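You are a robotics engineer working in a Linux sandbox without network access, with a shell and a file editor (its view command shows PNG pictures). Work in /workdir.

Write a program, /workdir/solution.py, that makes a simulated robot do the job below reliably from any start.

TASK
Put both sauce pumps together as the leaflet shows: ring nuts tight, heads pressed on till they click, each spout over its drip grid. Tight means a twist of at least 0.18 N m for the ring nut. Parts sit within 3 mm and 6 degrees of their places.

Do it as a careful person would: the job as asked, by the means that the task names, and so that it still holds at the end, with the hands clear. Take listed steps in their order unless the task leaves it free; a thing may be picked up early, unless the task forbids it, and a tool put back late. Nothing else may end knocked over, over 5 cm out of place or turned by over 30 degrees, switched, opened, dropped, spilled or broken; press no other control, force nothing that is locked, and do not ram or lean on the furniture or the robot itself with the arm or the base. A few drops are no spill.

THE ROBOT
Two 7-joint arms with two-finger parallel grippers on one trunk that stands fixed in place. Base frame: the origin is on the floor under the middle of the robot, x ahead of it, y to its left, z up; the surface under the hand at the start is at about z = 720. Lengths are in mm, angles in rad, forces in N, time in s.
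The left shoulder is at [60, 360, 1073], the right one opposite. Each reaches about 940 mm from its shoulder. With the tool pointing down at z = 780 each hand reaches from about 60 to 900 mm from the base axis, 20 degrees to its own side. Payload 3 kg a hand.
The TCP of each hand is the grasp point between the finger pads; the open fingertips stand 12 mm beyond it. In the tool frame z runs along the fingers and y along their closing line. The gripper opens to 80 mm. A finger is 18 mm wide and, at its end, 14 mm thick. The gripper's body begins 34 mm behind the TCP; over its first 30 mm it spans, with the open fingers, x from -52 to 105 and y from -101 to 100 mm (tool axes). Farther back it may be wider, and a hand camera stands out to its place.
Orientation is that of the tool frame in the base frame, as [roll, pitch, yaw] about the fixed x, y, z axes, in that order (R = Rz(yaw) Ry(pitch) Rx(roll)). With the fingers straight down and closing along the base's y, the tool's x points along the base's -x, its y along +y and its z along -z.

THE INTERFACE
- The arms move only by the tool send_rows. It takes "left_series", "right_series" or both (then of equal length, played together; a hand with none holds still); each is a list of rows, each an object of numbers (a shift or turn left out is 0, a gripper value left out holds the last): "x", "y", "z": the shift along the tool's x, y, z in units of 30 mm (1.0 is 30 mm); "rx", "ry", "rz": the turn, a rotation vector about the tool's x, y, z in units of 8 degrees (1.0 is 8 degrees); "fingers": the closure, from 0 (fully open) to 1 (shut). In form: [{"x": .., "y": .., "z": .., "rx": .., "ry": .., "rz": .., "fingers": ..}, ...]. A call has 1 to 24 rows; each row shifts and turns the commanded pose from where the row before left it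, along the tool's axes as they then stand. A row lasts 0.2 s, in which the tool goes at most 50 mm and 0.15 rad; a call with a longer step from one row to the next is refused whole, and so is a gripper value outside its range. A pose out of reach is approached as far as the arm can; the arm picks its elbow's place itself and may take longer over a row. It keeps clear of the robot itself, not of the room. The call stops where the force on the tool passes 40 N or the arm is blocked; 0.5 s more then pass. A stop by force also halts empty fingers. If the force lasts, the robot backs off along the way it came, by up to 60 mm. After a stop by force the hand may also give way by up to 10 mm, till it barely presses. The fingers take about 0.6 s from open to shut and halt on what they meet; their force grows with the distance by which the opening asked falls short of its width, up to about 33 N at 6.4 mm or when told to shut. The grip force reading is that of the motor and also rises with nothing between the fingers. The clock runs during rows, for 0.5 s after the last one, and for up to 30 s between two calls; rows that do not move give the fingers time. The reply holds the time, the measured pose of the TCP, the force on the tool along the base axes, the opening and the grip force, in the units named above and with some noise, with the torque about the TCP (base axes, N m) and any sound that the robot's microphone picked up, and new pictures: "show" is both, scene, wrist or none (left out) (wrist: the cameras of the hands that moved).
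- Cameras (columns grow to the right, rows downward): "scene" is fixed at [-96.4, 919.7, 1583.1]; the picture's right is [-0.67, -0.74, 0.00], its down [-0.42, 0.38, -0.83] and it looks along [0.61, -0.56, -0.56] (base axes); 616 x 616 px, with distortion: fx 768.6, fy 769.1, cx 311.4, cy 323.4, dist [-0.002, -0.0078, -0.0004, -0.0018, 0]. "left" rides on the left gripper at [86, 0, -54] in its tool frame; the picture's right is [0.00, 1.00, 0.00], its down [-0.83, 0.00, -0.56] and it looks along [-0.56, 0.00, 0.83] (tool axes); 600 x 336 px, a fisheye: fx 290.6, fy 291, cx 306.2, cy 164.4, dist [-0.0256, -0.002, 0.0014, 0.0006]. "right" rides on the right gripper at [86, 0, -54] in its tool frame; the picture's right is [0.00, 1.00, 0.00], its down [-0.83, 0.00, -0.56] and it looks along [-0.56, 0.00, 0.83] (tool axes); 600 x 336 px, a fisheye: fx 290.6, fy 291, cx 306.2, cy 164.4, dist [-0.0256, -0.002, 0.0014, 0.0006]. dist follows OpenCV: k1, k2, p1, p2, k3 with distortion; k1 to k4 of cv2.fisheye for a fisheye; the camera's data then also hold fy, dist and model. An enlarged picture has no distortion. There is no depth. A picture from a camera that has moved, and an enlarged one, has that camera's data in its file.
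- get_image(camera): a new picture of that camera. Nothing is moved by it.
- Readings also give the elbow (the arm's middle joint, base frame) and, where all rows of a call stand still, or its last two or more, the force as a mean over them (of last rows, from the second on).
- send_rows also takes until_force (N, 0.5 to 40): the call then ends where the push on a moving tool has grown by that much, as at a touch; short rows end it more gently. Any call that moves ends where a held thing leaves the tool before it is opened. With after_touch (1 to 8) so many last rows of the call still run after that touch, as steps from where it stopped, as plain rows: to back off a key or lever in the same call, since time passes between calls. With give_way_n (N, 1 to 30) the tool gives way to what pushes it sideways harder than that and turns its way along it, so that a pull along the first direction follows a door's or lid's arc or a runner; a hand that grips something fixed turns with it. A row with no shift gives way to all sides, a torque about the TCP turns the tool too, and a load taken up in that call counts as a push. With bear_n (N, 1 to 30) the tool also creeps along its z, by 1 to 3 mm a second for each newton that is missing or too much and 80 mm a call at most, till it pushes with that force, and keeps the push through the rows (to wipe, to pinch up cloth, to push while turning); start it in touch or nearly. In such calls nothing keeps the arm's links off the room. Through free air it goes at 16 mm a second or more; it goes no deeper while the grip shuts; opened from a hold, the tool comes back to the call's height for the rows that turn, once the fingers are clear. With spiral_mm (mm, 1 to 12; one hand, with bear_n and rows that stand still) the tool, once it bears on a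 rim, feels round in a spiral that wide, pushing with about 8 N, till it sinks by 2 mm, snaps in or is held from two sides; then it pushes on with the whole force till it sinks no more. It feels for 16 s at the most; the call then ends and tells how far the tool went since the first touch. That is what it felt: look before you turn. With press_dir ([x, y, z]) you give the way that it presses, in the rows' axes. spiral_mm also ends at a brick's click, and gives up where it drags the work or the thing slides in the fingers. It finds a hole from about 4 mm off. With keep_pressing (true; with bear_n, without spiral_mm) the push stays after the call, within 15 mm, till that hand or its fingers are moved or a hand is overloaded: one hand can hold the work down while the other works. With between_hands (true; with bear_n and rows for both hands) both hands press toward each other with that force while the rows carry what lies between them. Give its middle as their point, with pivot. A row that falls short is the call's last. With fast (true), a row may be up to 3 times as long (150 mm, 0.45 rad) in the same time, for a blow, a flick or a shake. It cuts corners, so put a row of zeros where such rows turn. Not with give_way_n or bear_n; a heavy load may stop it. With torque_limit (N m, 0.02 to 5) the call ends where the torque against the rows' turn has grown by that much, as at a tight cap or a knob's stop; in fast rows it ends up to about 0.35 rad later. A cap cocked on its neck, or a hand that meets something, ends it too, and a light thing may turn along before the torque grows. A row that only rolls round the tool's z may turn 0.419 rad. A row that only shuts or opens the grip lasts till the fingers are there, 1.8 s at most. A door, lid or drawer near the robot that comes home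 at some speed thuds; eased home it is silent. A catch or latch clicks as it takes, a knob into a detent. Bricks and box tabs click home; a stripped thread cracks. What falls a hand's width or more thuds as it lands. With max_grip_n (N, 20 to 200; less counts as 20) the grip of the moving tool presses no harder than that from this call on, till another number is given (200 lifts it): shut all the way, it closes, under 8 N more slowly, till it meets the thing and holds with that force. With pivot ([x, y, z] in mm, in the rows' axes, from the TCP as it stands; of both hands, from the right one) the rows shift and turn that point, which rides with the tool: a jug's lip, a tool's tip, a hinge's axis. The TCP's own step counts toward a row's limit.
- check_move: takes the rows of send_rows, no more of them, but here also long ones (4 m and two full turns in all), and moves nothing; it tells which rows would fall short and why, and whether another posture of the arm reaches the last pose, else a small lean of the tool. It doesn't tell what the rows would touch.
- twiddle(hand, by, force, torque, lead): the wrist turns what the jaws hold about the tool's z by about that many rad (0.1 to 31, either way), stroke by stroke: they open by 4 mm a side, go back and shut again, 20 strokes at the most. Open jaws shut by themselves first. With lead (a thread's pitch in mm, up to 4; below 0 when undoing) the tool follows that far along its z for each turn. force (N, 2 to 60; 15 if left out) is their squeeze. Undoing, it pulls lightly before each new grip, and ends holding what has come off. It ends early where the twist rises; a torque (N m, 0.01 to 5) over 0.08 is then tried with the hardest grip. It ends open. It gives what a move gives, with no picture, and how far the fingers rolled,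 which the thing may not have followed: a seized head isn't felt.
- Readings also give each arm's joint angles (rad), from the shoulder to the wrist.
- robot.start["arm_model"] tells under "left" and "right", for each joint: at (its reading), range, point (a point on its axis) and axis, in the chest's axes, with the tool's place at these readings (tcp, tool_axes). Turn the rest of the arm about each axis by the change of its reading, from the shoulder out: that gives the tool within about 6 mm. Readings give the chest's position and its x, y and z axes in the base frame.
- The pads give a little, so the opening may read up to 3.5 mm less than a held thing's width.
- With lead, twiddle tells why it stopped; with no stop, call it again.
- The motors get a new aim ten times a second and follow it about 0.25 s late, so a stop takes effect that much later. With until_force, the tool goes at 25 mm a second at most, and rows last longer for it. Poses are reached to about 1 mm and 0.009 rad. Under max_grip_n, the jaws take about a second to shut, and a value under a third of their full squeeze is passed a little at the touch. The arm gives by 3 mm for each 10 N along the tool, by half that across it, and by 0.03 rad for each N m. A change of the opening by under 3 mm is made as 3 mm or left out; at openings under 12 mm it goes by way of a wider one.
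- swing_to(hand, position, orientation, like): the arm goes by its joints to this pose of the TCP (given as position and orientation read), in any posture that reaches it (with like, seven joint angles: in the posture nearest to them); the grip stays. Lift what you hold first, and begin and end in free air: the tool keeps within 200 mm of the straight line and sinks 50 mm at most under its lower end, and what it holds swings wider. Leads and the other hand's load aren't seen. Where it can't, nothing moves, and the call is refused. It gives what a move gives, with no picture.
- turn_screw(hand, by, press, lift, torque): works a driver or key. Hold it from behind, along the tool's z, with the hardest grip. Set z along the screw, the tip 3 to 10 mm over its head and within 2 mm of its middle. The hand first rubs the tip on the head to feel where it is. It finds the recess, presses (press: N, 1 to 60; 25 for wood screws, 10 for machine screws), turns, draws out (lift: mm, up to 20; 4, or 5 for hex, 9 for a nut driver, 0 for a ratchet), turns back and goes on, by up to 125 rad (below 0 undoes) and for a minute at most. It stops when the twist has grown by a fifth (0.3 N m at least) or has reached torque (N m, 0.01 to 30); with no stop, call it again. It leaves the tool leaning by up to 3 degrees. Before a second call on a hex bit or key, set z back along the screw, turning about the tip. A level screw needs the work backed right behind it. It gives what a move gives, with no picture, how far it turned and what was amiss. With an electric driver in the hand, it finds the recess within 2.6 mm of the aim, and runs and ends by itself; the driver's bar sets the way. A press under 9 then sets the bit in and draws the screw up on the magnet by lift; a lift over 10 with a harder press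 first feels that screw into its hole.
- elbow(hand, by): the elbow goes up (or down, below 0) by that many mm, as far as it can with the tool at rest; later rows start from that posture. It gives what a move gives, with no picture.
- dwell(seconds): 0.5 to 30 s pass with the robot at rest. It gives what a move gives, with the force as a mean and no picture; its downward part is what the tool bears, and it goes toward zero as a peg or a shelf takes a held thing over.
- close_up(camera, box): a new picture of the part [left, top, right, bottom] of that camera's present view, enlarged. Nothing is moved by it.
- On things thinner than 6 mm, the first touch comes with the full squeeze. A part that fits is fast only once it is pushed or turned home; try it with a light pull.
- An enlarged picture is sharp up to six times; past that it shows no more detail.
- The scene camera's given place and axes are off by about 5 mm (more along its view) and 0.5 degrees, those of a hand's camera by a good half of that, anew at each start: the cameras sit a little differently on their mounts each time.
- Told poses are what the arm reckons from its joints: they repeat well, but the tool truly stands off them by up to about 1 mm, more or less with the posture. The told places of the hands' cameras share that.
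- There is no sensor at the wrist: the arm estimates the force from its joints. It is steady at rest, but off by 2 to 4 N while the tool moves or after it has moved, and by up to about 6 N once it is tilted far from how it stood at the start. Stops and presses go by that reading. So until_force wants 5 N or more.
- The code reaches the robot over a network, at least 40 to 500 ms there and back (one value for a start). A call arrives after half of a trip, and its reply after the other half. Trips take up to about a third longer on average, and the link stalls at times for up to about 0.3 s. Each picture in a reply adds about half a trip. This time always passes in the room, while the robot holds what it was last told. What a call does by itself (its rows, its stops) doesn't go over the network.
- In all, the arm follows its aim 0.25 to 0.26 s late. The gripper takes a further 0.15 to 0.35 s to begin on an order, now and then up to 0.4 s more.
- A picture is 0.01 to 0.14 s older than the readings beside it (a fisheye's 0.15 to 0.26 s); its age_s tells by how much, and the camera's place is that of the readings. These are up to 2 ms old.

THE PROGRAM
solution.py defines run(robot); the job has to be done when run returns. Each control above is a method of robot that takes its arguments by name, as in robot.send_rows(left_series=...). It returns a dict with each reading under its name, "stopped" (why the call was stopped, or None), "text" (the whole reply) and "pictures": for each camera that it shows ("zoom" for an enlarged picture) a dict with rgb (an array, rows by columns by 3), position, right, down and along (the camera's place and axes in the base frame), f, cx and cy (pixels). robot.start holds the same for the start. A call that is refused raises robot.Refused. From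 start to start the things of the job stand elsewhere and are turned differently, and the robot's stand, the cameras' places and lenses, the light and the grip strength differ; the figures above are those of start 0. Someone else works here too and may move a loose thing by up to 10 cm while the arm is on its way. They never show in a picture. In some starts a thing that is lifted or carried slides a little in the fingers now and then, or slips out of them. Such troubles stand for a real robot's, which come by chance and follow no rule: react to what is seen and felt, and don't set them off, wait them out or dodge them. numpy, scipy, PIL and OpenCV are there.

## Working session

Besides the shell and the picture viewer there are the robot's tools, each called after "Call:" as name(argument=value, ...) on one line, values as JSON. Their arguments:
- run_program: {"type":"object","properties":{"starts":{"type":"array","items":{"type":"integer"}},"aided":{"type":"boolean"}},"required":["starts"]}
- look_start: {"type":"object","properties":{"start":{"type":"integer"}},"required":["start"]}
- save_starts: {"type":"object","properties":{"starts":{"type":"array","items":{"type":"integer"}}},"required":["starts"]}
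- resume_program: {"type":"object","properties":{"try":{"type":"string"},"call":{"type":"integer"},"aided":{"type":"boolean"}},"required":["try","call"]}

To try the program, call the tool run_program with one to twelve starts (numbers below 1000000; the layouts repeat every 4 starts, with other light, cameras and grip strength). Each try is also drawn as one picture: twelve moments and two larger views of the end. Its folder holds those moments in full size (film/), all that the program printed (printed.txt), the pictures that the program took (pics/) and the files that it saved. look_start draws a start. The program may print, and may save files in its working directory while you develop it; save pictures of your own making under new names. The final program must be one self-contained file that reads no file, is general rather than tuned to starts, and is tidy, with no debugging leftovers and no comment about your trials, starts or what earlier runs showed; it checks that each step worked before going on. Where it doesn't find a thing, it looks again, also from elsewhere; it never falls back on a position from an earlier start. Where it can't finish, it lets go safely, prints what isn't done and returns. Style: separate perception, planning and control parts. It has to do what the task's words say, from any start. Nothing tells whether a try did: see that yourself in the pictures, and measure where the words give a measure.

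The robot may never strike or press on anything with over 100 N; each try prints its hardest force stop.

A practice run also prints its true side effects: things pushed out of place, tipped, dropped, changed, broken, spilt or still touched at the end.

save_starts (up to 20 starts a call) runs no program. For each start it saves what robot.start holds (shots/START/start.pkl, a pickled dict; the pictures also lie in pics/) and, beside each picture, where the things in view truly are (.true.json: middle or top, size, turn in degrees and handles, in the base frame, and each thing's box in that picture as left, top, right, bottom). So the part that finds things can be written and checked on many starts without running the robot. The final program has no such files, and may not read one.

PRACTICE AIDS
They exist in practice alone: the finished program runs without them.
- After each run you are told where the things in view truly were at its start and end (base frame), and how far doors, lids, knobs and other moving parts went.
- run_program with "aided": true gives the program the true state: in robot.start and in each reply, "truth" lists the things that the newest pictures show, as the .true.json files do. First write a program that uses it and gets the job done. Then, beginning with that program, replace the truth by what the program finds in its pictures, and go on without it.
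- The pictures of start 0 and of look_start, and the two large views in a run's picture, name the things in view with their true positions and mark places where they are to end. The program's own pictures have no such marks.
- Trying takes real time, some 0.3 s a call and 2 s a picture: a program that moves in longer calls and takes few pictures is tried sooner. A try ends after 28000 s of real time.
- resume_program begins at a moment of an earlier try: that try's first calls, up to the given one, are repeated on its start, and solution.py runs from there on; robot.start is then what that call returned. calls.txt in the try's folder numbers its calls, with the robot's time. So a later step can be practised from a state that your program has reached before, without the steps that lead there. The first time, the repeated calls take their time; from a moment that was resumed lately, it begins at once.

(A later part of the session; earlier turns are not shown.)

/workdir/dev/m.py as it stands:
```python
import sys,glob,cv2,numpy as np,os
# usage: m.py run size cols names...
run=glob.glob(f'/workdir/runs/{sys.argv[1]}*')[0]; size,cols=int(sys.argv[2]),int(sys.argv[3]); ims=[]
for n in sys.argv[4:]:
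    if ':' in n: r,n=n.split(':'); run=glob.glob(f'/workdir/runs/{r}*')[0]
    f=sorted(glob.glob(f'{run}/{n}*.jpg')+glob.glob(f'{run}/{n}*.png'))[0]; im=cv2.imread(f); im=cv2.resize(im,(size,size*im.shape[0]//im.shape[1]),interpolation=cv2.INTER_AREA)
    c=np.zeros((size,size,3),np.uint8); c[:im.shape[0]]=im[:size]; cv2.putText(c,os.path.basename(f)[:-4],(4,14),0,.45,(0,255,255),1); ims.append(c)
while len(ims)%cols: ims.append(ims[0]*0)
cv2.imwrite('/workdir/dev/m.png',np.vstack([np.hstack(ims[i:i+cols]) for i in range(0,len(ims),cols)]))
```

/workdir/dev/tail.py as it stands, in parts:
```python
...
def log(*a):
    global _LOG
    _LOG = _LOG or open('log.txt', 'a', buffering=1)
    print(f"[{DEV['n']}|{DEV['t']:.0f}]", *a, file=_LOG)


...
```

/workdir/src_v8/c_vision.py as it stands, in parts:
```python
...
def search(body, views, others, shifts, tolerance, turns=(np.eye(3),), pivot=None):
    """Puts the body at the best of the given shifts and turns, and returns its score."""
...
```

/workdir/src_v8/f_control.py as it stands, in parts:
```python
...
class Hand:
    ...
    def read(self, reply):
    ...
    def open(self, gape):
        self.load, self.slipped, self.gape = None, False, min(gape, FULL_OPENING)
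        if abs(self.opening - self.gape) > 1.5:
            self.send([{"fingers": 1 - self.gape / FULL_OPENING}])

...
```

Call:
run_program(starts=[4,5,6,7,8,9,10,11])

```text
start 4: the program ran to its end; ended at 3231 s after 1743 calls; force stops 0; side effects: none; picture: runs/039_start4/film.png
truly, at the start (base frame, mm): sauce station middle [767.0, 184.0, 769.0], turned -87.0 degrees; drip grid middle [618.0, 369.0, 730.0], turned -89.0 degrees; pump lid middle [864.0, 407.0, 738.0], turned -76.0 degrees; pump barrel middle [858.0, 547.0, 769.0], turned -106.0 degrees; valve ball middle [590.0, 227.0, 738.0], turned -100.0 degrees; spring middle [775.0, -67.0, 748.0], turned -104.0 degrees; plunger middle [733.0, 469.0, 762.0], turned -91.0 degrees; portion collar middle [755.0, 16.0, 729.0], turned -83.0 degrees; drip grid middle [617.0, 45.0, 730.0], turned -71.0 degrees; pump lid middle [866.0, -31.0, 738.0], turned -95.0 degrees; pump barrel middle [853.0, -172.0, 769.0], turned -101.0 degrees; valve ball middle [582.0, 184.0, 738.0], turned -100.0 degrees; spring middle [711.0, -128.0, 748.0], turned -108.0 degrees; plunger middle [796.0, 568.0, 762.0], turned -99.0 degrees; portion collar middle [715.0, 33.0, 729.0], turned -85.0 degrees; ring nut middle [714.0, 388.0, 736.0], turned -116.0 degrees
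truly, at the end (base frame, mm): sauce station middle [767.0, 184.0, 769.0], turned -87.0 degrees; drip grid middle [712.0, 124.0, 738.0], turned -87.0 degrees; pump lid middle [793.0, 243.0, 823.0], turned 2.0 degrees; pump barrel middle [798.0, 127.0, 805.0], turned -38.0 degrees; valve ball middle [794.0, 243.0, 769.0], turned 161.0 degrees; spring middle [795.0, 243.0, 791.0], turned -95.0 degrees; plunger middle [793.0, 243.0, 856.0], turned 87.0 degrees; portion collar middle [793.0, 244.0, 861.0], turned -129.0 degrees; drip grid middle [706.0, 239.0, 738.0], turned -86.0 degrees; pump lid middle [798.0, 127.0, 823.0], turned -87.0 degrees; pump barrel middle [794.0, 243.0, 805.0], turned 84.0 degrees; valve ball middle [798.0, 127.0, 769.0], turned -163.0 degrees; spring middle [799.0, 128.0, 791.0], turned 142.0 degrees; plunger middle [798.0, 127.0, 855.0], turned 174.0 degrees; portion collar middle [715.0, 33.0, 729.0], turned -85.0 degrees; ring nut middle [687.0, 309.0, 741.0], turned -109.0 degrees
lid of the red pump: the lid is not where it was
lid of the yellow pump: dropped on purpose
barrel of the red pump: dropped on purpose
barrel of the red pump: the barrel slipped out of the fingers
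barrel of the yellow pump: dropped on purpose
ball of the red pump: dropped on purpose
spring of the red pump: dropped on purpose
spring of the yellow pump: dropped on purpose
plunger of the red pump: dropped on purpose
ring nut of the red pump: dropped on purpose
ring nut of the yellow pump: no ring nut is to be seen
ring nut of the yellow pump: no ring nut is to be seen
ring nut of the yellow pump: no ring nut is to be seen
ring nut of the yellow pump: no ring nut is to be seen
ring nut of the yellow pump: no ring nut is to be seen
ring nut of the yellow pump: no ring nut is to be seen
ring nut of the yellow pump: no ring nut is to be seen
ring nut of the yellow pump: no ring nut is to be seen
ring nut of the yellow pump: no ring nut is to be seen
ring nut of the yellow pump: no ring nut is to be seen
head of the red pump: dropped on purpose
head of the red pump: the left fingers shut to 34 mm on a part of 38 mm
head of the red pump: the red head lies the other way up
Not done: ring nut of the yellow pump, collar of the yellow pump, head of the yellow pump.

start 5: the program ran to its end; ended at 1730 s after 1264 calls; force stops 0; side effects: none; picture: runs/039_start5/film.png
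truly, at the start (base frame, mm): sauce station middle [790.0, 208.0, 769.0], turned -94.0 degrees; drip grid middle [637.0, 274.0, 730.0], turned -101.0 degrees; pump lid middle [845.0, 405.0, 738.0], turned -87.0 degrees; pump barrel middle [945.0, 540.0, 766.0], turned -116.0 degrees; valve ball middle [586.0, 194.0, 738.0], turned -70.0 degrees; spring middle [789.0, -148.0, 748.0], turned -104.0 degrees; plunger middle [707.0, 564.0, 762.0], turned -64.0 degrees; portion collar middle [741.0, 28.0, 729.0], turned -104.0 degrees; drip grid middle [607.0, 67.0, 730.0], turned -87.0 degrees; pump lid middle [844.0, -31.0, 738.0], turned -72.0 degrees; pump barrel middle [868.0, -183.0, 769.0], turned -94.0 degrees; valve ball middle [602.0, 152.0, 738.0], turned -70.0 degrees; spring middle [703.0, -140.0, 748.0], turned -72.0 degrees; plunger middle [815.0, 535.0, 762.0], turned -101.0 degrees; portion collar middle [662.0, 57.0, 729.0], turned -104.0 degrees; ring nut middle [741.0, 411.0, 736.0], turned -81.0 degrees
truly, at the end (base frame, mm): sauce station middle [790.0, 208.0, 769.0], turned -94.0 degrees; drip grid middle [728.0, 155.0, 738.0], turned -94.0 degrees; pump lid middle [822.0, 265.0, 823.0], turned -4.0 degrees; pump barrel middle [815.0, 149.0, 805.0], turned -139.0 degrees; valve ball middle [823.0, 265.0, 769.0], turned -135.0 degrees; spring middle [823.0, 265.0, 791.0], turned -76.0 degrees; plunger middle [822.0, 265.0, 856.0], turned -110.0 degrees; portion collar middle [814.0, 149.0, 861.0], turned -169.0 degrees; drip grid middle [736.0, 270.0, 738.0], turned -93.0 degrees; pump lid middle [815.0, 149.0, 823.0], turned -94.0 degrees; pump barrel middle [823.0, 265.0, 805.0], turned -41.0 degrees; valve ball middle [815.0, 149.0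, 769.0], turned 150.0 degrees; spring middle [815.0, 149.0, 791.0], turned -156.0 degrees; plunger middle [815.0, 148.0, 856.0], turned 81.0 degrees; portion collar middle [822.0, 265.0, 861.0], turned -134.0 degrees; ring nut middle [822.0, 265.0, 842.0], turned 29.0 degrees
drip grid of the yellow pump: the drip grid is not where it was
drip grid of the yellow pump: dropped on purpose
lid of the yellow pump: dropped on purpose
barrel of the yellow pump: dropped on purpose
ball of the red pump: dropped on purpose
ball of the yellow pump: dropped on purpose
spring of the red pump: dropped on purpose
plunger of the red pump: dropped on purpose
collar of the red pump: dropped on purpose
Both pumps are put together.

start 6: the program ran to its end; ended at 1809 s after 997 calls; force stops 0; side effects: none; picture: runs/039_start6/film.png
truly, at the start (base frame, mm): sauce station middle [820.0, 188.0, 769.0], turned -104.0 degrees; drip grid middle [598.0, 346.0, 730.0], turned -91.0 degrees; pump lid middle [890.0, 416.0, 738.0], turned -94.0 degrees; pump barrel middle [875.0, 562.0, 769.0], turned -89.0 degrees; valve ball middle [588.0, 192.0, 738.0], turned -56.0 degrees; spring middle [779.0, -140.0, 748.0], turned -113.0 degrees; plunger middle [785.0, 425.0, 762.0], turned -121.0 degrees; portion collar middle [779.0, 5.0, 729.0], turned -111.0 degrees; drip grid middle [620.0, 86.0, 730.0], turned -89.0 degrees; pump lid middle [879.0, -42.0, 738.0], turned -94.0 degrees; pump barrel middle [888.0, -143.0, 769.0], turned -125.0 degrees; valve ball middle [613.0, 155.0, 738.0], turned -56.0 degrees; spring middle [779.0, -188.0, 748.0], turned -98.0 degrees; plunger middle [746.0, 534.0, 762.0], turned -57.0 degrees; portion collar middle [731.0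, 16.0, 729.0], turned -74.0 degrees; ring nut middle [700.0, 368.0, 736.0], turned -88.0 degrees
truly, at the end (base frame, mm): sauce station middle [820.0, 188.0, 769.0], turned -104.0 degrees; drip grid middle [750.0, 146.0, 738.0], turned -105.0 degrees; pump lid middle [863.0, 236.0, 823.0], turned -105.0 degrees; pump barrel middle [833.0, 124.0, 805.0], turned -103.0 degrees; valve ball middle [862.0, 236.0, 769.0], turned -68.0 degrees; spring middle [863.0, 236.0, 791.0], turned -91.0 degrees; plunger middle [862.0, 236.0, 856.0], turned 145.0 degrees; portion collar middle [833.0, 124.0, 861.0], turned -134.0 degrees; drip grid middle [777.0, 259.0, 738.0], turned -105.0 degrees; pump lid middle [834.0, 124.0, 823.0], turned 75.0 degrees; pump barrel middle [862.0, 236.0, 805.0], turned -79.0 degrees; valve ball middle [833.0, 124.0, 769.0], turned -81.0 degrees; spring middle [834.0, 124.0, 791.0], turned -116.0 degrees; plunger middle [833.0, 124.0, 856.0], turned 136.0 degrees; portion collar middle [862.0, 236.0, 861.0], turned -108.0 degrees; ring nut middle [863.0, 236.0, 842.0], turned 119.0 degrees
ball of the red pump: dropped on purpose
ball of the yellow pump: dropped on purpose
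spring of the yellow pump: dropped on purpose
plunger of the yellow pump: the yellow plunger slipped out of the fingers
Both pumps are put together.

start 7: the program ran to its end; ended at 2793 s after 1421 calls; force stops 0; side effects: none; picture: runs/039_start7/film.png
truly, at the start (base frame, mm): sauce station middle [816.0, 198.0, 769.0], turned -96.0 degrees; drip grid middle [641.0, 326.0, 730.0], turned -64.0 degrees; pump lid middle [881.0, 426.0, 738.0], turned -99.0 degrees; pump barrel middle [886.0, 535.0, 769.0], turned -103.0 degrees; valve ball middle [632.0, 204.0, 738.0], turned -110.0 degrees; spring middle [796.0, -148.0, 748.0], turned -65.0 degrees; plunger middle [734.0, 559.0, 762.0], turned -104.0 degrees; portion collar middle [740.0, -3.0, 729.0], turned -105.0 degrees; drip grid middle [611.0, 75.0, 730.0], turned -83.0 degrees; pump lid middle [871.0, -20.0, 738.0], turned -102.0 degrees; pump barrel middle [858.0, -142.0, 769.0], turned -61.0 degrees; valve ball middle [617.0, 163.0, 738.0], turned -110.0 degrees; spring middle [751.0, -177.0, 748.0], turned -85.0 degrees; plunger middle [802.0, 573.0, 762.0], turned -89.0 degrees; portion collar middle [673.0, 108.0, 729.0], turned -89.0 degrees; ring nut middle [764.0, 422.0, 736.0], turned -58.0 degrees
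truly, at the end (base frame, mm): sauce station middle [816.0, 198.0, 769.0], turned -96.0 degrees; drip grid middle [764.0, 261.0, 738.0], turned -95.0 degrees; pump lid middle [851.0, 253.0, 823.0], turned 174.0 degrees; pump barrel middle [851.0, 253.0, 805.0], turned -120.0 degrees; valve ball middle [839.0, 137.0, 769.0], turned -92.0 degrees; spring middle [851.0, 252.0, 791.0], turned -33.0 degrees; plunger middle [850.0, 253.0, 855.0], turned 154.0 degrees; portion collar middle [839.0, 138.0, 861.0], turned -150.0 degrees; drip grid middle [753.0, 146.0, 738.0], turned -96.0 degrees; pump lid middle [839.0, 138.0, 823.0], turned 174.0 degrees; pump barrel middle [839.0, 137.0, 805.0], turned -171.0 degrees; valve ball middle [851.0, 253.0, 769.0], turned -95.0 degrees; spring middle [840.0, 137.0, 791.0], turned -43.0 degrees; plunger middle [839.0, 138.0, 856.0], turned 175.0 degrees; portion collar middle [851.0, 253.0, 861.0], turned -91.0 degrees; ring nut middle [839.0, 138.0, 842.0], turned -5.0 degrees
drip grid of the red pump: dropped on purpose
drip grid of the yellow pump: the portion collar is not where it was
drip grid of the yellow pump: the drip grid is not where it was
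lid of the red pump: the lid slipped out of the fingers
lid of the yellow pump: the barrel slipped out of the fingers
barrel of the red pump: dropped on purpose
barrel of the yellow pump: dropped on purpose
barrel of the yellow pump: the fingers met something beside the barrel
barrel of the yellow pump: the barrel is not where it was
ball of the red pump: dropped on purpose
spring of the red pump: dropped on purpose
spring of the red pump: the spring slipped out of the fingers
ring nut of the red pump: dropped on purpose
ring nut of the yellow pump: dropped on purpose
head of the red pump: dropped on purpose
head of the yellow pump: dropped on purpose
Both pumps are put together.

start 8: the program ran to its end; ended at 1568 s after 983 calls; force stops 0; side effects: none; picture: runs/039_start8/film.png
truly, at the start (base frame, mm): sauce station middle [767.0, 184.0, 769.0], turned -87.0 degrees; drip grid middle [618.0, 369.0, 730.0], turned -89.0 degrees; pump lid middle [864.0, 407.0, 738.0], turned -76.0 degrees; pump barrel middle [858.0, 547.0, 769.0], turned -106.0 degrees; valve ball middle [590.0, 227.0, 738.0], turned -100.0 degrees; spring middle [775.0, -67.0, 748.0], turned -104.0 degrees; plunger middle [733.0, 469.0, 762.0], turned -91.0 degrees; portion collar middle [755.0, 16.0, 729.0], turned -83.0 degrees; drip grid middle [617.0, 45.0, 730.0], turned -71.0 degrees; pump lid middle [866.0, -31.0, 738.0], turned -95.0 degrees; pump barrel middle [853.0, -172.0, 769.0], turned -101.0 degrees; valve ball middle [582.0, 184.0, 738.0], turned -100.0 degrees; spring middle [711.0, -128.0, 748.0], turned -108.0 degrees; plunger middle [796.0, 568.0, 762.0], turned -99.0 degrees; portion collar middle [715.0, 33.0, 729.0], turned -85.0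 degrees; ring nut middle [714.0, 388.0, 736.0], turned -116.0 degrees
truly, at the end (base frame, mm): sauce station middle [767.0, 184.0, 769.0], turned -87.0 degrees; drip grid middle [713.0, 123.0, 738.0], turned -87.0 degrees; pump lid middle [794.0, 244.0, 823.0], turned -87.0 degrees; pump barrel middle [793.0, 243.0, 805.0], turned -139.0 degrees; valve ball middle [590.0, 228.0, 738.0], turned -100.0 degrees; spring middle [640.0, 111.0, 735.0], turned -114.0 degrees; plunger middle [793.0, 244.0, 855.0], turned 4.0 degrees; portion collar middle [794.0, 243.0, 861.0], turned -120.0 degrees; drip grid middle [706.0, 238.0, 738.0], turned -86.0 degrees; pump lid middle [931.0, -29.0, 738.0], turned -98.0 degrees; pump barrel middle [756.0, -170.0, 741.0], turned 130.0 degrees; valve ball middle [793.0, 243.0, 769.0], turned -17.0 degrees; spring middle [794.0, 244.0, 791.0], turned -146.0 degrees; plunger middle [796.0, 568.0, 762.0], turned -99.0 degrees; portion collar middle [715.0, 33.0, 729.0], turned -85.0 degrees; ring nut middle [658.0, 292.0, 740.0], turned -91.0 degrees
lid of the yellow pump: dropped on purpose
lid of the yellow pump: the lid is not where it was
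lid of the yellow pump: there is no way to bring the lid to its place
lid of the yellow pump: there is no way to bring the lid to its place
lid of the yellow pump: no lid is to be seen
lid of the yellow pump: no lid is to be seen
lid of the yellow pump: no lid is to be seen
lid of the yellow pump: no lid is to be seen
lid of the yellow pump: no lid is to be seen
lid of the yellow pump: no lid is to be seen
spring of the red pump: dropped on purpose
ring nut of the red pump: dropped on purpose
head of the red pump: dropped on purpose
Not done: lid of the yellow pump, barrel of the yellow pump, ball of the yellow pump, spring of the yellow pump, plunger of the yellow pump, ring nut of the yellow pump, collar of the yellow pump, head of the yellow pump.

start 9: the program ran to its end; ended at 1996 s after 1184 calls; force stops 1, the hardest at 115 N; side effects: none; picture: runs/039_start9/film.png
truly, at the start (base frame, mm): sauce station middle [790.0, 208.0, 769.0], turned -94.0 degrees; drip grid middle [637.0, 274.0, 730.0], turned -101.0 degrees; pump lid middle [845.0, 405.0, 738.0], turned -87.0 degrees; pump barrel middle [945.0, 540.0, 766.0], turned -116.0 degrees; valve ball middle [586.0, 194.0, 738.0], turned -70.0 degrees; spring middle [789.0, -148.0, 748.0], turned -104.0 degrees; plunger middle [707.0, 564.0, 762.0], turned -64.0 degrees; portion collar middle [741.0, 28.0, 729.0], turned -104.0 degrees; drip grid middle [607.0, 67.0, 730.0], turned -87.0 degrees; pump lid middle [844.0, -31.0, 738.0], turned -72.0 degrees; pump barrel middle [868.0, -183.0, 769.0], turned -94.0 degrees; valve ball middle [602.0, 152.0, 738.0], turned -70.0 degrees; spring middle [703.0, -140.0, 748.0], turned -72.0 degrees; plunger middle [815.0,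 535.0, 762.0], turned -101.0 degrees; portion collar middle [662.0, 57.0, 729.0], turned -104.0 degrees; ring nut middle [741.0, 411.0, 736.0], turned -81.0 degrees
truly, at the end (base frame, mm): sauce station middle [790.0, 208.0, 769.0], turned -94.0 degrees; drip grid middle [727.0, 154.0, 738.0], turned -94.0 degrees; pump lid middle [823.0, 264.0, 823.0], turned -5.0 degrees; pump barrel middle [815.0, 148.0, 805.0], turned -91.0 degrees; valve ball middle [822.0, 264.0, 769.0], turned -37.0 degrees; spring middle [823.0, 263.0, 791.0], turned -69.0 degrees; plunger middle [823.0, 264.0, 856.0], turned 78.0 degrees; portion collar middle [815.0, 148.0, 861.0], turned -108.0 degrees; drip grid middle [735.0, 271.0, 738.0], turned -93.0 degrees; pump lid middle [815.0, 149.0, 823.0], turned -5.0 degrees; pump barrel middle [822.0, 264.0, 805.0], turned -31.0 degrees; valve ball middle [815.0, 148.0, 769.0], turned -98.0 degrees; spring middle [816.0, 148.0, 791.0], turned 54.0 degrees; plunger middle [815.0, 149.0, 856.0], turned 61.0 degrees; portion collar middle [822.0, 264.0, 861.0], turned -138.0 degrees; ring nut middle [823.0, 264.0, 842.0], turned 108.0 degrees
lid of the yellow pump: dropped on purpose
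lid of the yellow pump: the fingers met something beside the lid
barrel of the red pump: dropped on purpose
barrel of the yellow pump: the left hand met something on its way
ball of the red pump: dropped on purpose
spring of the red pump: dropped on purpose
spring of the yellow pump: dropped on purpose
ring nut of the yellow pump: the ring nut slipped out of the fingers
collar of the yellow pump: the left hand met something on its way
head of the yellow pump: dropped on purpose
head of the yellow pump: the yellow head is not where it was
Both pumps are put together.

start 10: the program ran to its end; ended at 1547 s after 1149 calls; force stops 0; side effects: none; picture: runs/039_start10/film.png
truly, at the start (base frame, mm): sauce station middle [820.0, 188.0, 769.0], turned -104.0 degrees; drip grid middle [598.0, 346.0, 730.0], turned -91.0 degrees; pump lid middle [890.0, 416.0, 738.0], turned -94.0 degrees; pump barrel middle [875.0, 562.0, 769.0], turned -89.0 degrees; valve ball middle [588.0, 192.0, 738.0], turned -56.0 degrees; spring middle [779.0, -140.0, 748.0], turned -113.0 degrees; plunger middle [785.0, 425.0, 762.0], turned -121.0 degrees; portion collar middle [779.0, 5.0, 729.0], turned -111.0 degrees; drip grid middle [620.0, 86.0, 730.0], turned -89.0 degrees; pump lid middle [879.0, -42.0, 738.0], turned -94.0 degrees; pump barrel middle [888.0, -143.0, 769.0], turned -125.0 degrees; valve ball middle [613.0, 155.0, 738.0], turned -56.0 degrees; spring middle [779.0, -188.0, 748.0], turned -98.0 degrees; plunger middle [746.0, 534.0, 762.0], turned -57.0 degrees; portion collar middle [731.0, 16.0, 729.0], turned -74.0 degrees; ring nut middle [700.0, 368.0, 736.0], turned -88.0 degrees
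truly, at the end (base frame, mm): sauce station middle [820.0, 188.0, 769.0], turned -104.0 degrees; drip grid middle [749.0, 147.0, 738.0], turned -104.0 degrees; pump lid middle [863.0, 237.0, 823.0], turned -105.0 degrees; pump barrel middle [834.0, 125.0, 805.0], turned 165.0 degrees; valve ball middle [834.0, 125.0, 769.0], turned 82.0 degrees; spring middle [864.0, 236.0, 791.0], turned -117.0 degrees; plunger middle [862.0, 237.0, 856.0], turned -90.0 degrees; portion collar middle [834.0, 125.0, 861.0], turned -134.0 degrees; drip grid middle [778.0, 258.0, 738.0], turned -105.0 degrees; pump lid middle [834.0, 125.0, 823.0], turned -105.0 degrees; pump barrel middle [863.0, 236.0, 805.0], turned -84.0 degrees; valve ball middle [863.0, 236.0, 769.0], turned -30.0 degrees; spring middle [835.0, 124.0, 791.0], turned 62.0 degrees; plunger middle [834.0, 125.0, 856.0], turned 90.0 degrees; portion collar middle [862.0, 237.0, 861.0], turned -109.0 degrees; ring nut middle [863.0, 237.0, 842.0], turned 56.0 degrees
drip grid of the red pump: the drip grid is not where it was
drip grid of the yellow pump: dropped on purpose
barrel of the yellow pump: dropped on purpose
ball of the yellow pump: dropped on purpose
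spring of the yellow pump: dropped on purpose
plunger of the red pump: dropped on purpose
ring nut of the red pump: dropped on purpose
ring nut of the yellow pump: dropped on purpose
collar of the yellow pump: dropped on purpose
Both pumps are put together.

start 11: the program ran to its end; ended at 1368 s after 945 calls; force stops 0; side effects: none; picture: runs/039_start11/film.png
truly, at the start (base frame, mm): sauce station middle [816.0, 198.0, 769.0], turned -96.0 degrees; drip grid middle [641.0, 326.0, 730.0], turned -64.0 degrees; pump lid middle [881.0, 426.0, 738.0], turned -99.0 degrees; pump barrel middle [886.0, 535.0, 769.0], turned -103.0 degrees; valve ball middle [632.0, 204.0, 738.0], turned -110.0 degrees; spring middle [796.0, -148.0, 748.0], turned -65.0 degrees; plunger middle [734.0, 559.0, 762.0], turned -104.0 degrees; portion collar middle [740.0, -3.0, 729.0], turned -105.0 degrees; drip grid middle [611.0, 75.0, 730.0], turned -83.0 degrees; pump lid middle [871.0, -20.0, 738.0], turned -102.0 degrees; pump barrel middle [858.0, -142.0, 769.0], turned -61.0 degrees; valve ball middle [617.0, 163.0, 738.0], turned -110.0 degrees; spring middle [751.0, -177.0, 748.0], turned -85.0 degrees; plunger middle [802.0, 573.0, 762.0], turned -89.0 degrees; portion collar middle [673.0, 108.0, 729.0], turned -89.0 degrees; ring nut middle [764.0, 422.0, 736.0], turned -58.0 degrees
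truly, at the end (base frame, mm): sauce station middle [816.0, 198.0, 769.0], turned -96.0 degrees; drip grid middle [752.0, 147.0, 738.0], turned -95.0 degrees; pump lid middle [969.0, 422.0, 737.0], turned -96.0 degrees; pump barrel middle [851.0, 253.0, 805.0], turned -119.0 degrees; valve ball middle [851.0, 253.0, 769.0], turned 81.0 degrees; spring middle [796.0, -148.0, 748.0], turned -65.0 degrees; plunger middle [851.0, 253.0, 856.0], turned -47.0 degrees; portion collar middle [740.0, -3.0, 729.0], turned -105.0 degrees; drip grid middle [764.0, 261.0, 738.0], turned -96.0 degrees; pump lid middle [851.0, 253.0, 823.0], turned -96.0 degrees; pump barrel middle [723.0, -107.0, 741.0], turned -63.0 degrees; valve ball middle [617.0, 163.0, 738.0], turned -110.0 degrees; spring middle [852.0, 253.0, 791.0], turned -114.0 degrees; plunger middle [802.0, 573.0, 762.0], turned -89.0 degrees; portion collar middle [851.0, 253.0, 861.0], turned -84.0 degrees; ring nut middle [764.0, 422.0, 736.0], turned -58.0 degrees
lid of the red pump: the lid is not where it was
lid of the red pump: dropped on purpose
lid of the yellow pump: there is no way to bring the lid to its place
lid of the yellow pump: there is no way to bring the lid to its place
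lid of the yellow pump: no lid is to be seen
lid of the yellow pump: no lid is to be seen
lid of the yellow pump: no lid is to be seen
lid of the yellow pump: no lid is to be seen
lid of the yellow pump: there is no way to bring the lid to its place
lid of the yellow pump: no lid is to be seen
lid of the yellow pump: no lid is to be seen
lid of the yellow pump: no lid is to be seen
spring of the red pump: dropped on purpose
Not done: lid of the yellow pump, barrel of the yellow pump, ball of the yellow pump, spring of the yellow pump, plunger of the yellow pump, ring nut of the yellow pump, collar of the yellow pump, head of the yellow pump.
```

```bash
cd /workdir; f(){ cut -c1-${4:-210} runs/039_start$1/log.txt | sed 's/stops so far.*//' | awk -F'[][|]' -v a=$2 -v b=$3 '$2>=a && $2<=b'; }; grep -n 'SETBACK the left hand met' runs/039_start9/log.txt; n=$(grep 'SETBACK the left hand met' runs/039_start9/log.txt | head -1 | awk -F'[][|]' '{print $2}'); f 9 $((n-12)) $n 330; n=$(grep 'SETBACK the left hand met' runs/039_start9/log.txt | tail -1 | awk -F'[][|]' '{print $2}'); echo; f 9 $((n-8)) $n 330; grep -h 'hardest' runs/039_start9/log.txt | head -1 | cut -c1-500
```

```text
285:[312|510] * SETBACK the left hand met something on its way
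1132:[1006|1722] * SETBACK the left hand met something on its way
[300|492] swing l 0  [856.2 506.7 977.5] F [ 0.2 -0.1 -1.4] M [-0.11 -0.02 -0.14] w 49.1   [-0.1  0.8 -0.   1.3 -0.   0.8  0.2]
[303|494] * confirm barrel 0.78 at [942.9 539.4 722.8] moved [-1.  -0.4  0. ] turned [-0.  0.  0.] lean 0.0 o0303_0
[304|497] send_ l 5  [935.6 537.2 849.2] F [ 1.6  1.5 -1.2] M [-0.19  0.07 -0.06] w 49.1   
[306|498] * confirm barrel 0.59 at [949.9 540.8 720.2] moved [ 7.   1.4 -2.7] turned [ 0.1 -0.4  0. ] lean 0.5 o0306_1
[307|501] send_ l 1  [942.4 538.5 836.8] F [ 2.7  0.1 -0.8] M [-0.19  0.1   0.06] w 49.1   
[308|503] send_ l 6 {'until_force': 7.0} [942.7 538.4 816.1] F [ 2.9 -2.1 -0.7] M [-0.06  0.21  0.16] w 49.1   
[309|504] send_ l 1 {'max_grip_n': 200, 'fingers': np.float64(0.57)} [942.8 538.7 816.5] F [ 4.1 -1.9  0.5] M [-0.13  0.3   0.16] w 37.2   
[310|505] send_ l 1  [942.4 538.7 846.6] F [ 1.6 -1.3  0.8] M [-0.14  0.27 -0.04] w 37.2   
[310|505] * carry 37 [ 79.  30.  44. 115. 148. 148. 115. 112.  37.  46.  46.  39.  25.]
[311|508] send_ l 5  [903.6 480.9 849.1] F [ 2.5 -1.7 -1.2] M [-0.12  0.27  0.17] w 37.2   
[312|510] send_ l 5  [888.2 477.3 846.2] F [ 0.8  0.1 -0.8] M [-0.22  0.12  0.01] w 37.2 STOP:stopped in row 5 (left hand): the arm was blocked (forearm on something outside); the commanded pose is now the measured one the left forearm leant on something, up to 31 N | 
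[312|510] * SETBACK the left hand met something on its way

[998|1711] send_ l 1  [739.8  25.3 768.3] F [ 0.3 -0.7 -0.6] M [0.08 0.05 0.07] w 31.9  
[999|1712] send_ l 1  [739.8  25.3 768.3] F [ 0.3 -0.8 -0.6] M [0.08 0.06 0.06] w 31.9  
[1000|1712] * confirm portion collar 1.01 at [739.2  25.5 722.8] moved [-0.5 -0.1  0. ] turned [ 0. -0. -0.] lean 0.0 o1000_9
[1001|1714] send_ l 1  [738.8  25.4 759. ] F [ 0.2  0.  -0.8] M [-0.02 -0.02 -0.06] w 31.9  
[1002|1716] send_ l 5 {'until_force': 7.0} [739.4  25.4 739.2] F [-0.7  0.   0.4] M [ 0.09 -0.07 -0.03] w 31.9  
[1003|1717] send_ l 1 {'max_grip_n': 200, 'fingers': np.float64(0.78)} [739.4  25.4 739.2] F [-0.6 -0.1  0.3] M [ 0.1  -0.05 -0.03] w 21.2  
[1004|1718] send_ l 1  [738.8  25.8 768.8] F [-0.5 -1.1 -0.1] M [ 0.12  0.11 -0.06] w 21.2  
[1004|1718] * carry 17 [ 41.  44.  43. 116. 191. 241.]
[1005|1720] send_ l 2  [724.2  45.7 783.4] F [ 1.3  0.7 -0.6] M [-0.12  0.14 -0.06] w 21.2  
[1006|1722] send_ l 8  [717.1  41.4 786. ] F [-0.7 -0.4 -2. ] M [-0.13 -0.07 -0.02] w 21.2 STOP:stopped in row 8 (left hand): the force on the tool passed its limit at 115 N (the readings are from after the stop); the commanded pose is now the measured one 
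[1006|1722] * SETBACK the left hand met something on its way
[1006|1722] send_ l 8  [717.1  41.4 786. ] F [-0.7 -0.4 -2. ] M [-0.13 -0.07 -0.02] w 21.2 STOP:stopped in row 8 (left hand): the force on the tool passed its limit at 115 N (the readings are from after the stop); the commanded pose is now the measured one stops so far: 2, the hardest at 115 N 
```

```bash
cd /workdir; for s in 8 11; do echo == $s; cut -c1-170 runs/039_start$s/log.txt | grep -E 'route|SETBACK|DROP|sighting lid|confirm lid|====' | awk '/checkpoint 2/{p=1} p' | head -24; done
```

```text
== 8
[103|140] ==== checkpoint 2  call 103 real 183 cpu 26
[103|140]   route lid carry left cost 1.9 tilt 15 yaw 34->23 to [793. 244. 808.]
[107|155] * confirm lid 0.81 at [862.7 407.1 722.9] moved [-1.7 -0.2  0. ] turned [ 0.  -0.  -0.1] lean 0.0 o0107_1
[113|162] * confirm lid 0.81 at [863.9 407.2 722.9] moved [1.2 0.2 0. ] turned [-0.   0.   0.1] lean 0.0 o0113_2
[135|189] ==== checkpoint 3  call 135 real 246 cpu 37
[135|189]   route barrel carry right cost 1.0 tilt 15 yaw 10->40 to [612.  64. 723.]
[135|189]   route lid carry right cost 10.4 tilt 35 yaw 45->53 to [799. 127. 808.]
[150|219] * DROP barrel [ 798. -122.  796.] lean 28
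[151|220] * SETBACK dropped on purpose
[159|230]   route spring carry right cost 0.8 tilt 5 yaw 30->40 to [608.  40. 723.]
[159|230]   route lid carry right cost 7.8 tilt 35 yaw 25->33 to [799. 127. 808.]
[183|266]   route lid carry right cost 7.8 tilt 35 yaw 25->33 to [799. 127. 808.]
[189|274] * confirm lid 0.91 at [865.  -29.9 722.9] moved [-0.8  1.3  0. ] turned [-0.  -0.   0.1] lean 0.0 o0189_0
[196|284] * confirm lid 0.32 at [875.3 -27.1 732.1] moved [10.2  2.8  9.2] turned [-4.6 11.5  0.5] lean 12.4 o0196_1
[196|284] * SETBACK the lid is not where it was
[203|293] * sighting lid 0.89 at [931.  -29.3 722.9] moved [0. 0. 0.] turned [0. 0. 0.] lean 0.0 o0203_2
[203|293] * sighting lid -0.02 at [849.4  90.5 815. ] moved [0. 0. 0.] turned [0. 0. 0.] lean 0.0 o0203_3
[203|293]   route lid carry right cost inf tilt -60 yaw 82->-177 to [799. 127. 808.]
[203|293] * SETBACK there is no way to bring the lid to its place
[210|305] * sighting lid 0.88 at [931.2 -29.6 722.9] moved [0. 0. 0.] turned [0. 0. 0.] lean 0.0 o0210_4
[210|305] * sighting lid 0.33 at [1049.   107.   722.9] moved [0. 0. 0.] turned [0. 0. 0.] lean 0.0 o0210_5
[210|305] * sighting lid 0.23 at [1069.2   97.5  722.9] moved [0. 0. 0.] turned [0. 0. 0.] lean 0.0 o0210_6
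[210|305]   route lid carry right cost inf tilt -60 yaw 82->-177 to [799. 127. 808.]
[210|305] * SETBACK there is no way to bring the lid to its place
== 11
[98|130] ==== checkpoint 2  call 98 real 172 cpu 24
[98|130]   route lid carry left cost 5.5 tilt 20 yaw 41->-46 to [851. 253. 808.]
[104|142] * confirm lid 0.86 at [880.8 426.7 723. ] moved [-0.7 -0.1  0. ] turned [-0.   0.  -0.1] lean 0.0 o0104_1
[110|150] * confirm lid 0.13 at [860.6 434.8 730. ] moved [-20.3   8.    7. ] turned [ 2.3 16.3 -0.8] lean 16.5 o0110_2
[110|150] * SETBACK the lid is not where it was
[119|161] * sighting lid 0.86 at [966.5 422.3 723. ] moved [0. 0. 0.] turned [0. 0. 0.] lean 0.0 o0119_3
[119|161] * sighting lid 0.28 at [973.2 336.4 723. ] moved [0. 0. 0.] turned [0. 0. 0.] lean 0.0 o0119_4
[119|161] * sighting lid -0.04 at [797.5 298.7 815.1] moved [0. 0. 0.] turned [0. 0. 0.] lean 0.0 o0119_5
[119|161]   route barrel carry right cost 1.4 tilt 20 yaw 20->50 to [592. 268. 723.]
[119|161]   route lid carry right cost 10.5 tilt -40 yaw -162->135 to [592.  48. 723.]
[119|161]   route lid carry left cost 1.2 tilt 10 yaw -92->-65 to [592.  48. 723.]
[135|190] * DROP barrel [775. -82. 799.] lean 28
[136|192] * SETBACK dropped on purpose
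[146|203]   route lid carry right cost 10.5 tilt -40 yaw -162->135 to [592.  48. 723.]
[146|203]   route lid carry left cost 1.2 tilt 10 yaw -92->-65 to [592.  48. 723.]
[151|218] * confirm lid 0.83 at [869.8 -19.1 723. ] moved [-1.4  1.2  0. ] turned [-0.   0.   0.1] lean 0.0 o0151_1
[156|223] * confirm lid 0.78 at [869.7 -19.5 723. ] moved [-0.1 -0.4  0. ] turned [ 0.  -0.   0.1] lean 0.0 o0156_2
[173|245] * confirm lid 0.83 at [591.8  48.7 723. ] moved [-0.2  0.7  0. ] turned [-0.  -0.  -0.1] lean 0.0 o0173_4
[173|245]   route lid carry left cost 1.2 tilt 10 yaw -65->4 to [851. 253. 808.]
[179|258] * confirm lid 0.88 at [592.7  47.7 723. ] moved [ 0.9 -1.1  0. ] turned [-0.  -0.  -0.1] lean 0.0 o0179_5
[183|262] * confirm lid 0.88 at [592.9  47.8 723. ] moved [0.2 0.2 0. ] turned [0.  0.  0.1] lean 0.0 o0183_6
[209|295] ==== checkpoint 3  call 209 real 361 cpu 50
[209|295]   route lid carry right cost inf tilt -60 yaw 84->174 to [839. 138. 808.]
[209|295] * SETBACK there is no way to bring the lid to its place
```

```bash
cd /workdir; cat > dev/moved.py <<'EOF'
import glob,re,numpy as np
arr=lambda s:np.array([float(x) for x in s.split()])
for f in sorted(glob.glob('/workdir/runs/0[1-9]*/log.txt')):
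    L=open(f).read().split('\n'); prev=None
    for i,l in enumerate(L):
        m=re.search(r'SETBACK the (.*) is not where it was',l)
        if m:
            c=[re.search(r'confirm .*? (-?[\d.]+) at \[(.*?)\] moved \[(.*?)\]',x) for x in L[:i] if 'confirm '+m[1] in x]
            if not c: continue
            p=arr(c[-1][2])-arr(c[-1][3])
            s=[re.search(r'sighting .*? (-?[\d.]+) at \[(.*?)\].*lean ([\d.]+)',x) for x in L[i:i+80] if 'sighting '+m[1] in x]
            s=[x for x in s if x and float(x[1])>.5]
            if s:
                q=arr(s[0][2]); d=q-p
                r=min(np.hypot(q[0]-60,q[1]-y) for y in(360,-360))
                if 15<np.hypot(*d[:2])<110: print(f.split('/')[-2],m[1],p[:2].round(),'->',q[:2].round(),'d',d[:2].round(),'lean',s[0][3],'reach %.0f'%r, '(after %s)'%prev if prev and i-prev[1]<60 else '')
        if 'SETBACK' in l: prev=(l.split('SETBACK')[1][:30],i)
EOF
python3 dev/moved.py; grep -l 'not where it was' runs/0[23]*/printed.txt | wc -l; ls -d runs/0[23]* | wc -l
```

```text
019_start1 drip grid [609.  67.] -> [585.  19.] d [-24. -48.] lean 0.0 reach 626 
020_start26 portion collar [589. 190.] -> [611. 156.] d [ 22. -35.] lean 0.0 reach 587 
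26
80Traceback (most recent call last):
  File "/workdir/dev/moved.py", line 16, in <module>
    if 15<np.hypot(*d[:2])<110: print(f.split('/')[-2],m[1],p[:2].round(),'->',q[:2].round(),'d',d[:2].round(),'lean',s[0][3],'reach %.0f'%r, '(after %s)'%prev if prev and i-prev[1]<60 else '')
                                                                                                                                              ~~~~~~~~~~~~^~~~~
TypeError: not all arguments converted during string formatting
```

```bash
cd /workdir; grep -E 'DROP ring|sighting ring' runs/039_start4/log.txt | cut -c1-150 | head -14;  grep -E 'DROP ring|sighting ring' runs/039_start8/log.txt | cut -c1-150 | head -8; python3 dev/m.py 039_start4 420 3 $(grep -E 'sighting ring' runs/039_start4/log.txt | awk '{print $NF}' | sed -n '1p;4p;7p') 039_start8:$(grep -E 'sighting ring' runs/039_start8/log.txt | awk '{print $NF}' | sed -n '1p;4p;7p')
```

```text
[791|1284] * DROP ring nut [678. 314. 768.] lean 28
[803|1299] * sighting ring nut 0.34 at [667.8 319.8 755.8] moved [0. 0. 0.] turned [0. 0. 0.] lean 107.3 o0803_5
[803|1299] * sighting ring nut 0.33 at [673.  315.6 748.8] moved [0. 0. 0.] turned [0. 0. 0.] lean 90.0 o0803_6
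[803|1299] * sighting ring nut 0.33 at [692.  299.4 748.8] moved [0. 0. 0.] turned [0. 0. 0.] lean 90.0 o0803_7
[809|1310] * sighting ring nut 0.34 at [689.  334.9 748.8] moved [0. 0. 0.] turned [0. 0. 0.] lean 90.0 o0809_8
[809|1310] * sighting ring nut 0.29 at [682.2 331.9 748.8] moved [0. 0. 0.] turned [0. 0. 0.] lean 90.0 o0809_9
[809|1310] * sighting ring nut 0.29 at [685.9 298.4 748.8] moved [0. 0. 0.] turned [0. 0. 0.] lean 90.0 o0809_0
[814|1324] * sighting ring nut 0.31 at [690.9 334.9 748.8] moved [0. 0. 0.] turned [0. 0. 0.] lean 90.0 o0814_1
[814|1324] * sighting ring nut 0.30 at [710.3 310.2 748.8] moved [0. 0. 0.] turned [0. 0. 0.] lean 90.0 o0814_2
[814|1324] * sighting ring nut 0.26 at [682.6 326.8 748.8] moved [0. 0. 0.] turned [0. 0. 0.] lean 90.0 o0814_3
[852|1384] * sighting ring nut 0.47 at [614.3 671.  748.8] moved [0. 0. 0.] turned [0. 0. 0.] lean 90.0 o0852_4
[852|1384] * sighting ring nut 0.41 at [617.7 694.5 748.8] moved [0. 0. 0.] turned [0. 0. 0.] lean 180.0 o0852_5
[852|1384] * sighting ring nut 0.37 at [613.8 669.7 747.2] moved [0. 0. 0.] turned [0. 0. 0.] lean 96.7 o0852_6
[999|1661] * sighting ring nut 0.43 at [614.6 670.  748.8] moved [0. 0. 0.] turned [0. 0. 0.] lean 90.0 o0999_7
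[669|1018] * DROP ring nut [663. 290. 772.] lean 27
[680|1032] * sighting ring nut 0.35 at [538.  241.6 750.8] moved [0. 0. 0.] turned [0. 0. 0.] lean 77.5 o0680_8
[680|1032] * sighting ring nut 0.35 at [643.9 288.7 748.9] moved [0. 0. 0.] turned [0. 0. 0.] lean 90.0 o0680_9
[680|1032] * sighting ring nut 0.33 at [535.4 244.8 748.9] moved [0. 0. 0.] turned [0. 0. 0.] lean 90.0 o0680_0
[685|1046] * sighting ring nut 0.34 at [654.7 269.4 748.9] moved [0. 0. 0.] turned [0. 0. 0.] lean 90.0 o0685_1
[685|1046] * sighting ring nut 0.30 at [654.2 319.5 748.9] moved [0. 0. 0.] turned [0. 0. 0.] lean 90.0 o0685_2
[685|1046] * sighting ring nut 0.29 at [655.3 292.5 748.9] moved [0. 0. 0.] turned [0. 0. 0.] lean 90.0 o0685_3
[690|1067] * sighting ring nut 0.32 at [649.  317.1 748.9] moved [0. 0. 0.] turned [0. 0. 0.] lean 90.0 o0690_4
```

View /workdir/dev/m.png

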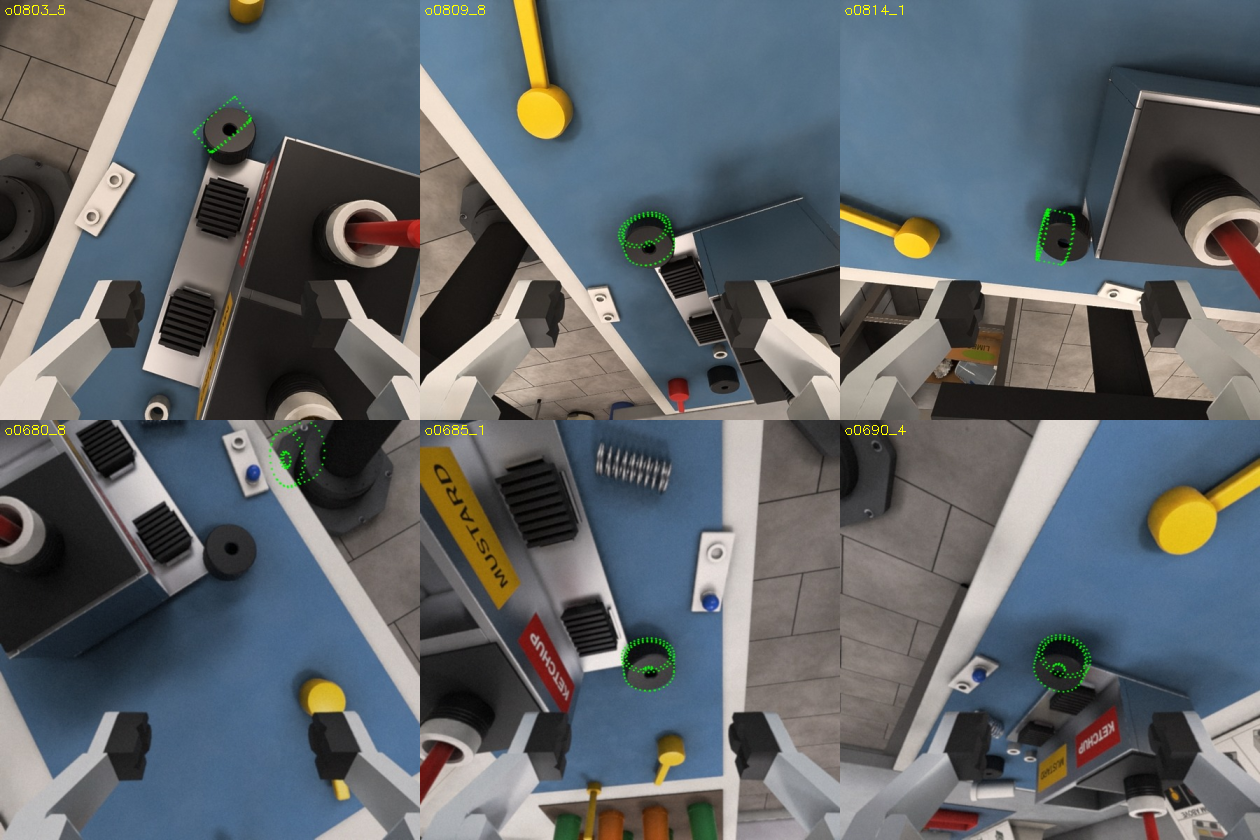

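```bash
cd /workdir; sed -i "s/'(after %s)'%prev if/'(after %s)'%prev[0] if/" dev/moved.py; python3 dev/moved.py; grep -H 'not where it was' runs/031*/printed.txt | cut -c1-120
```

```text
019_start1 drip grid [609.  67.] -> [585.  19.] d [-24. -48.] lean 0.0 reach 626 
020_start26 portion collar [589. 190.] -> [611. 156.] d [ 22. -35.] lean 0.0 reach 587 
020_start26 portion collar [612. 154.] -> [587. 193.] d [-25.  38.] lean 0.0 reach 553 (after  the portion collar is not whe)
020_start27 drip grid [642. 326.] -> [585. 379.] d [-56.  53.] lean 0.0 reach 526 
021_start21 ring nut [741. 411.] -> [807. 381.] d [ 67. -30.] lean 0.0 reach 748 
021_start25 red head [604. -47.] -> [ 607. -110.] d [  3. -63.] lean 0.0 reach 602 (after  the portion collar slipped ou)
021_start31 portion collar [742.  -3.] -> [733. -63.] d [ -8. -60.] lean 0.0 reach 736 
027_start41 drip grid [638. 274.] -> [671. 318.] d [34. 44.] lean 0.0 reach 613 
027_start46 drip grid [621.  87.] -> [682.  11.] d [ 61. -76.] lean 0.0 reach 713 
030_start52 red head [619. -65.] -> [ 689. -123.] d [ 69. -59.] lean 0.0 reach 672 
032_start61 lid [843. -30.] -> [886. -80.] d [ 42. -50.] lean 0.0 reach 872 
039_start10 drip grid [621.  86.] -> [691.  34.] d [ 70. -52.] lean 0.0 reach 710 
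039_start11 lid [881. 427.] -> [966. 422.] d [86. -4.] lean 0.0 reach 909 
039_start4 lid [864. 408.] -> [859. 378.] d [ -5. -30.] lean 0.0 reach 799 
039_start5 drip grid [637. 273.] -> [585. 330.] d [-52.  57.] lean 0.0 reach 526 
039_start7 portion collar [674. 108.] -> [678.  85.] d [  4. -23.] lean 0.0 reach 676 (after  dropped on purpose)
039_start7 drip grid [675. 144.] -> [691. 198.] d [16. 54.] lean 0.0 reach 652 (after  the portion collar is not whe)
039_start7 barrel [652.  25.] -> [628. -18.] d [-24. -43.] lean 87.5 reach 663 (after  the fingers met something bes)
039_start8 lid [865. -30.] -> [931. -29.] d [66.  1.] lean 0.0 reach 932 (after  dropped on purpose)
039_start9 yellow head [606. 296.] -> [647. 370.] d [41. 74.] lean 0.0 reach 587 (after  dropped on purpose)
runs/031_start58/printed.txt:ring nut of the yellow pump: the ring nut is not where it was
runs/031_start60/printed.txt:spring of the yellow pump: the ring nut is not where it was
runs/031_start61/printed.txt:lid of the red pump: the lid is not where it was
runs/031_start63/printed.txt:drip grid of the yellow pump: the drip grid is not where it was
runs/031_start64/printed.txt:collar of the yellow pump: the portion collar is not where it was
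```

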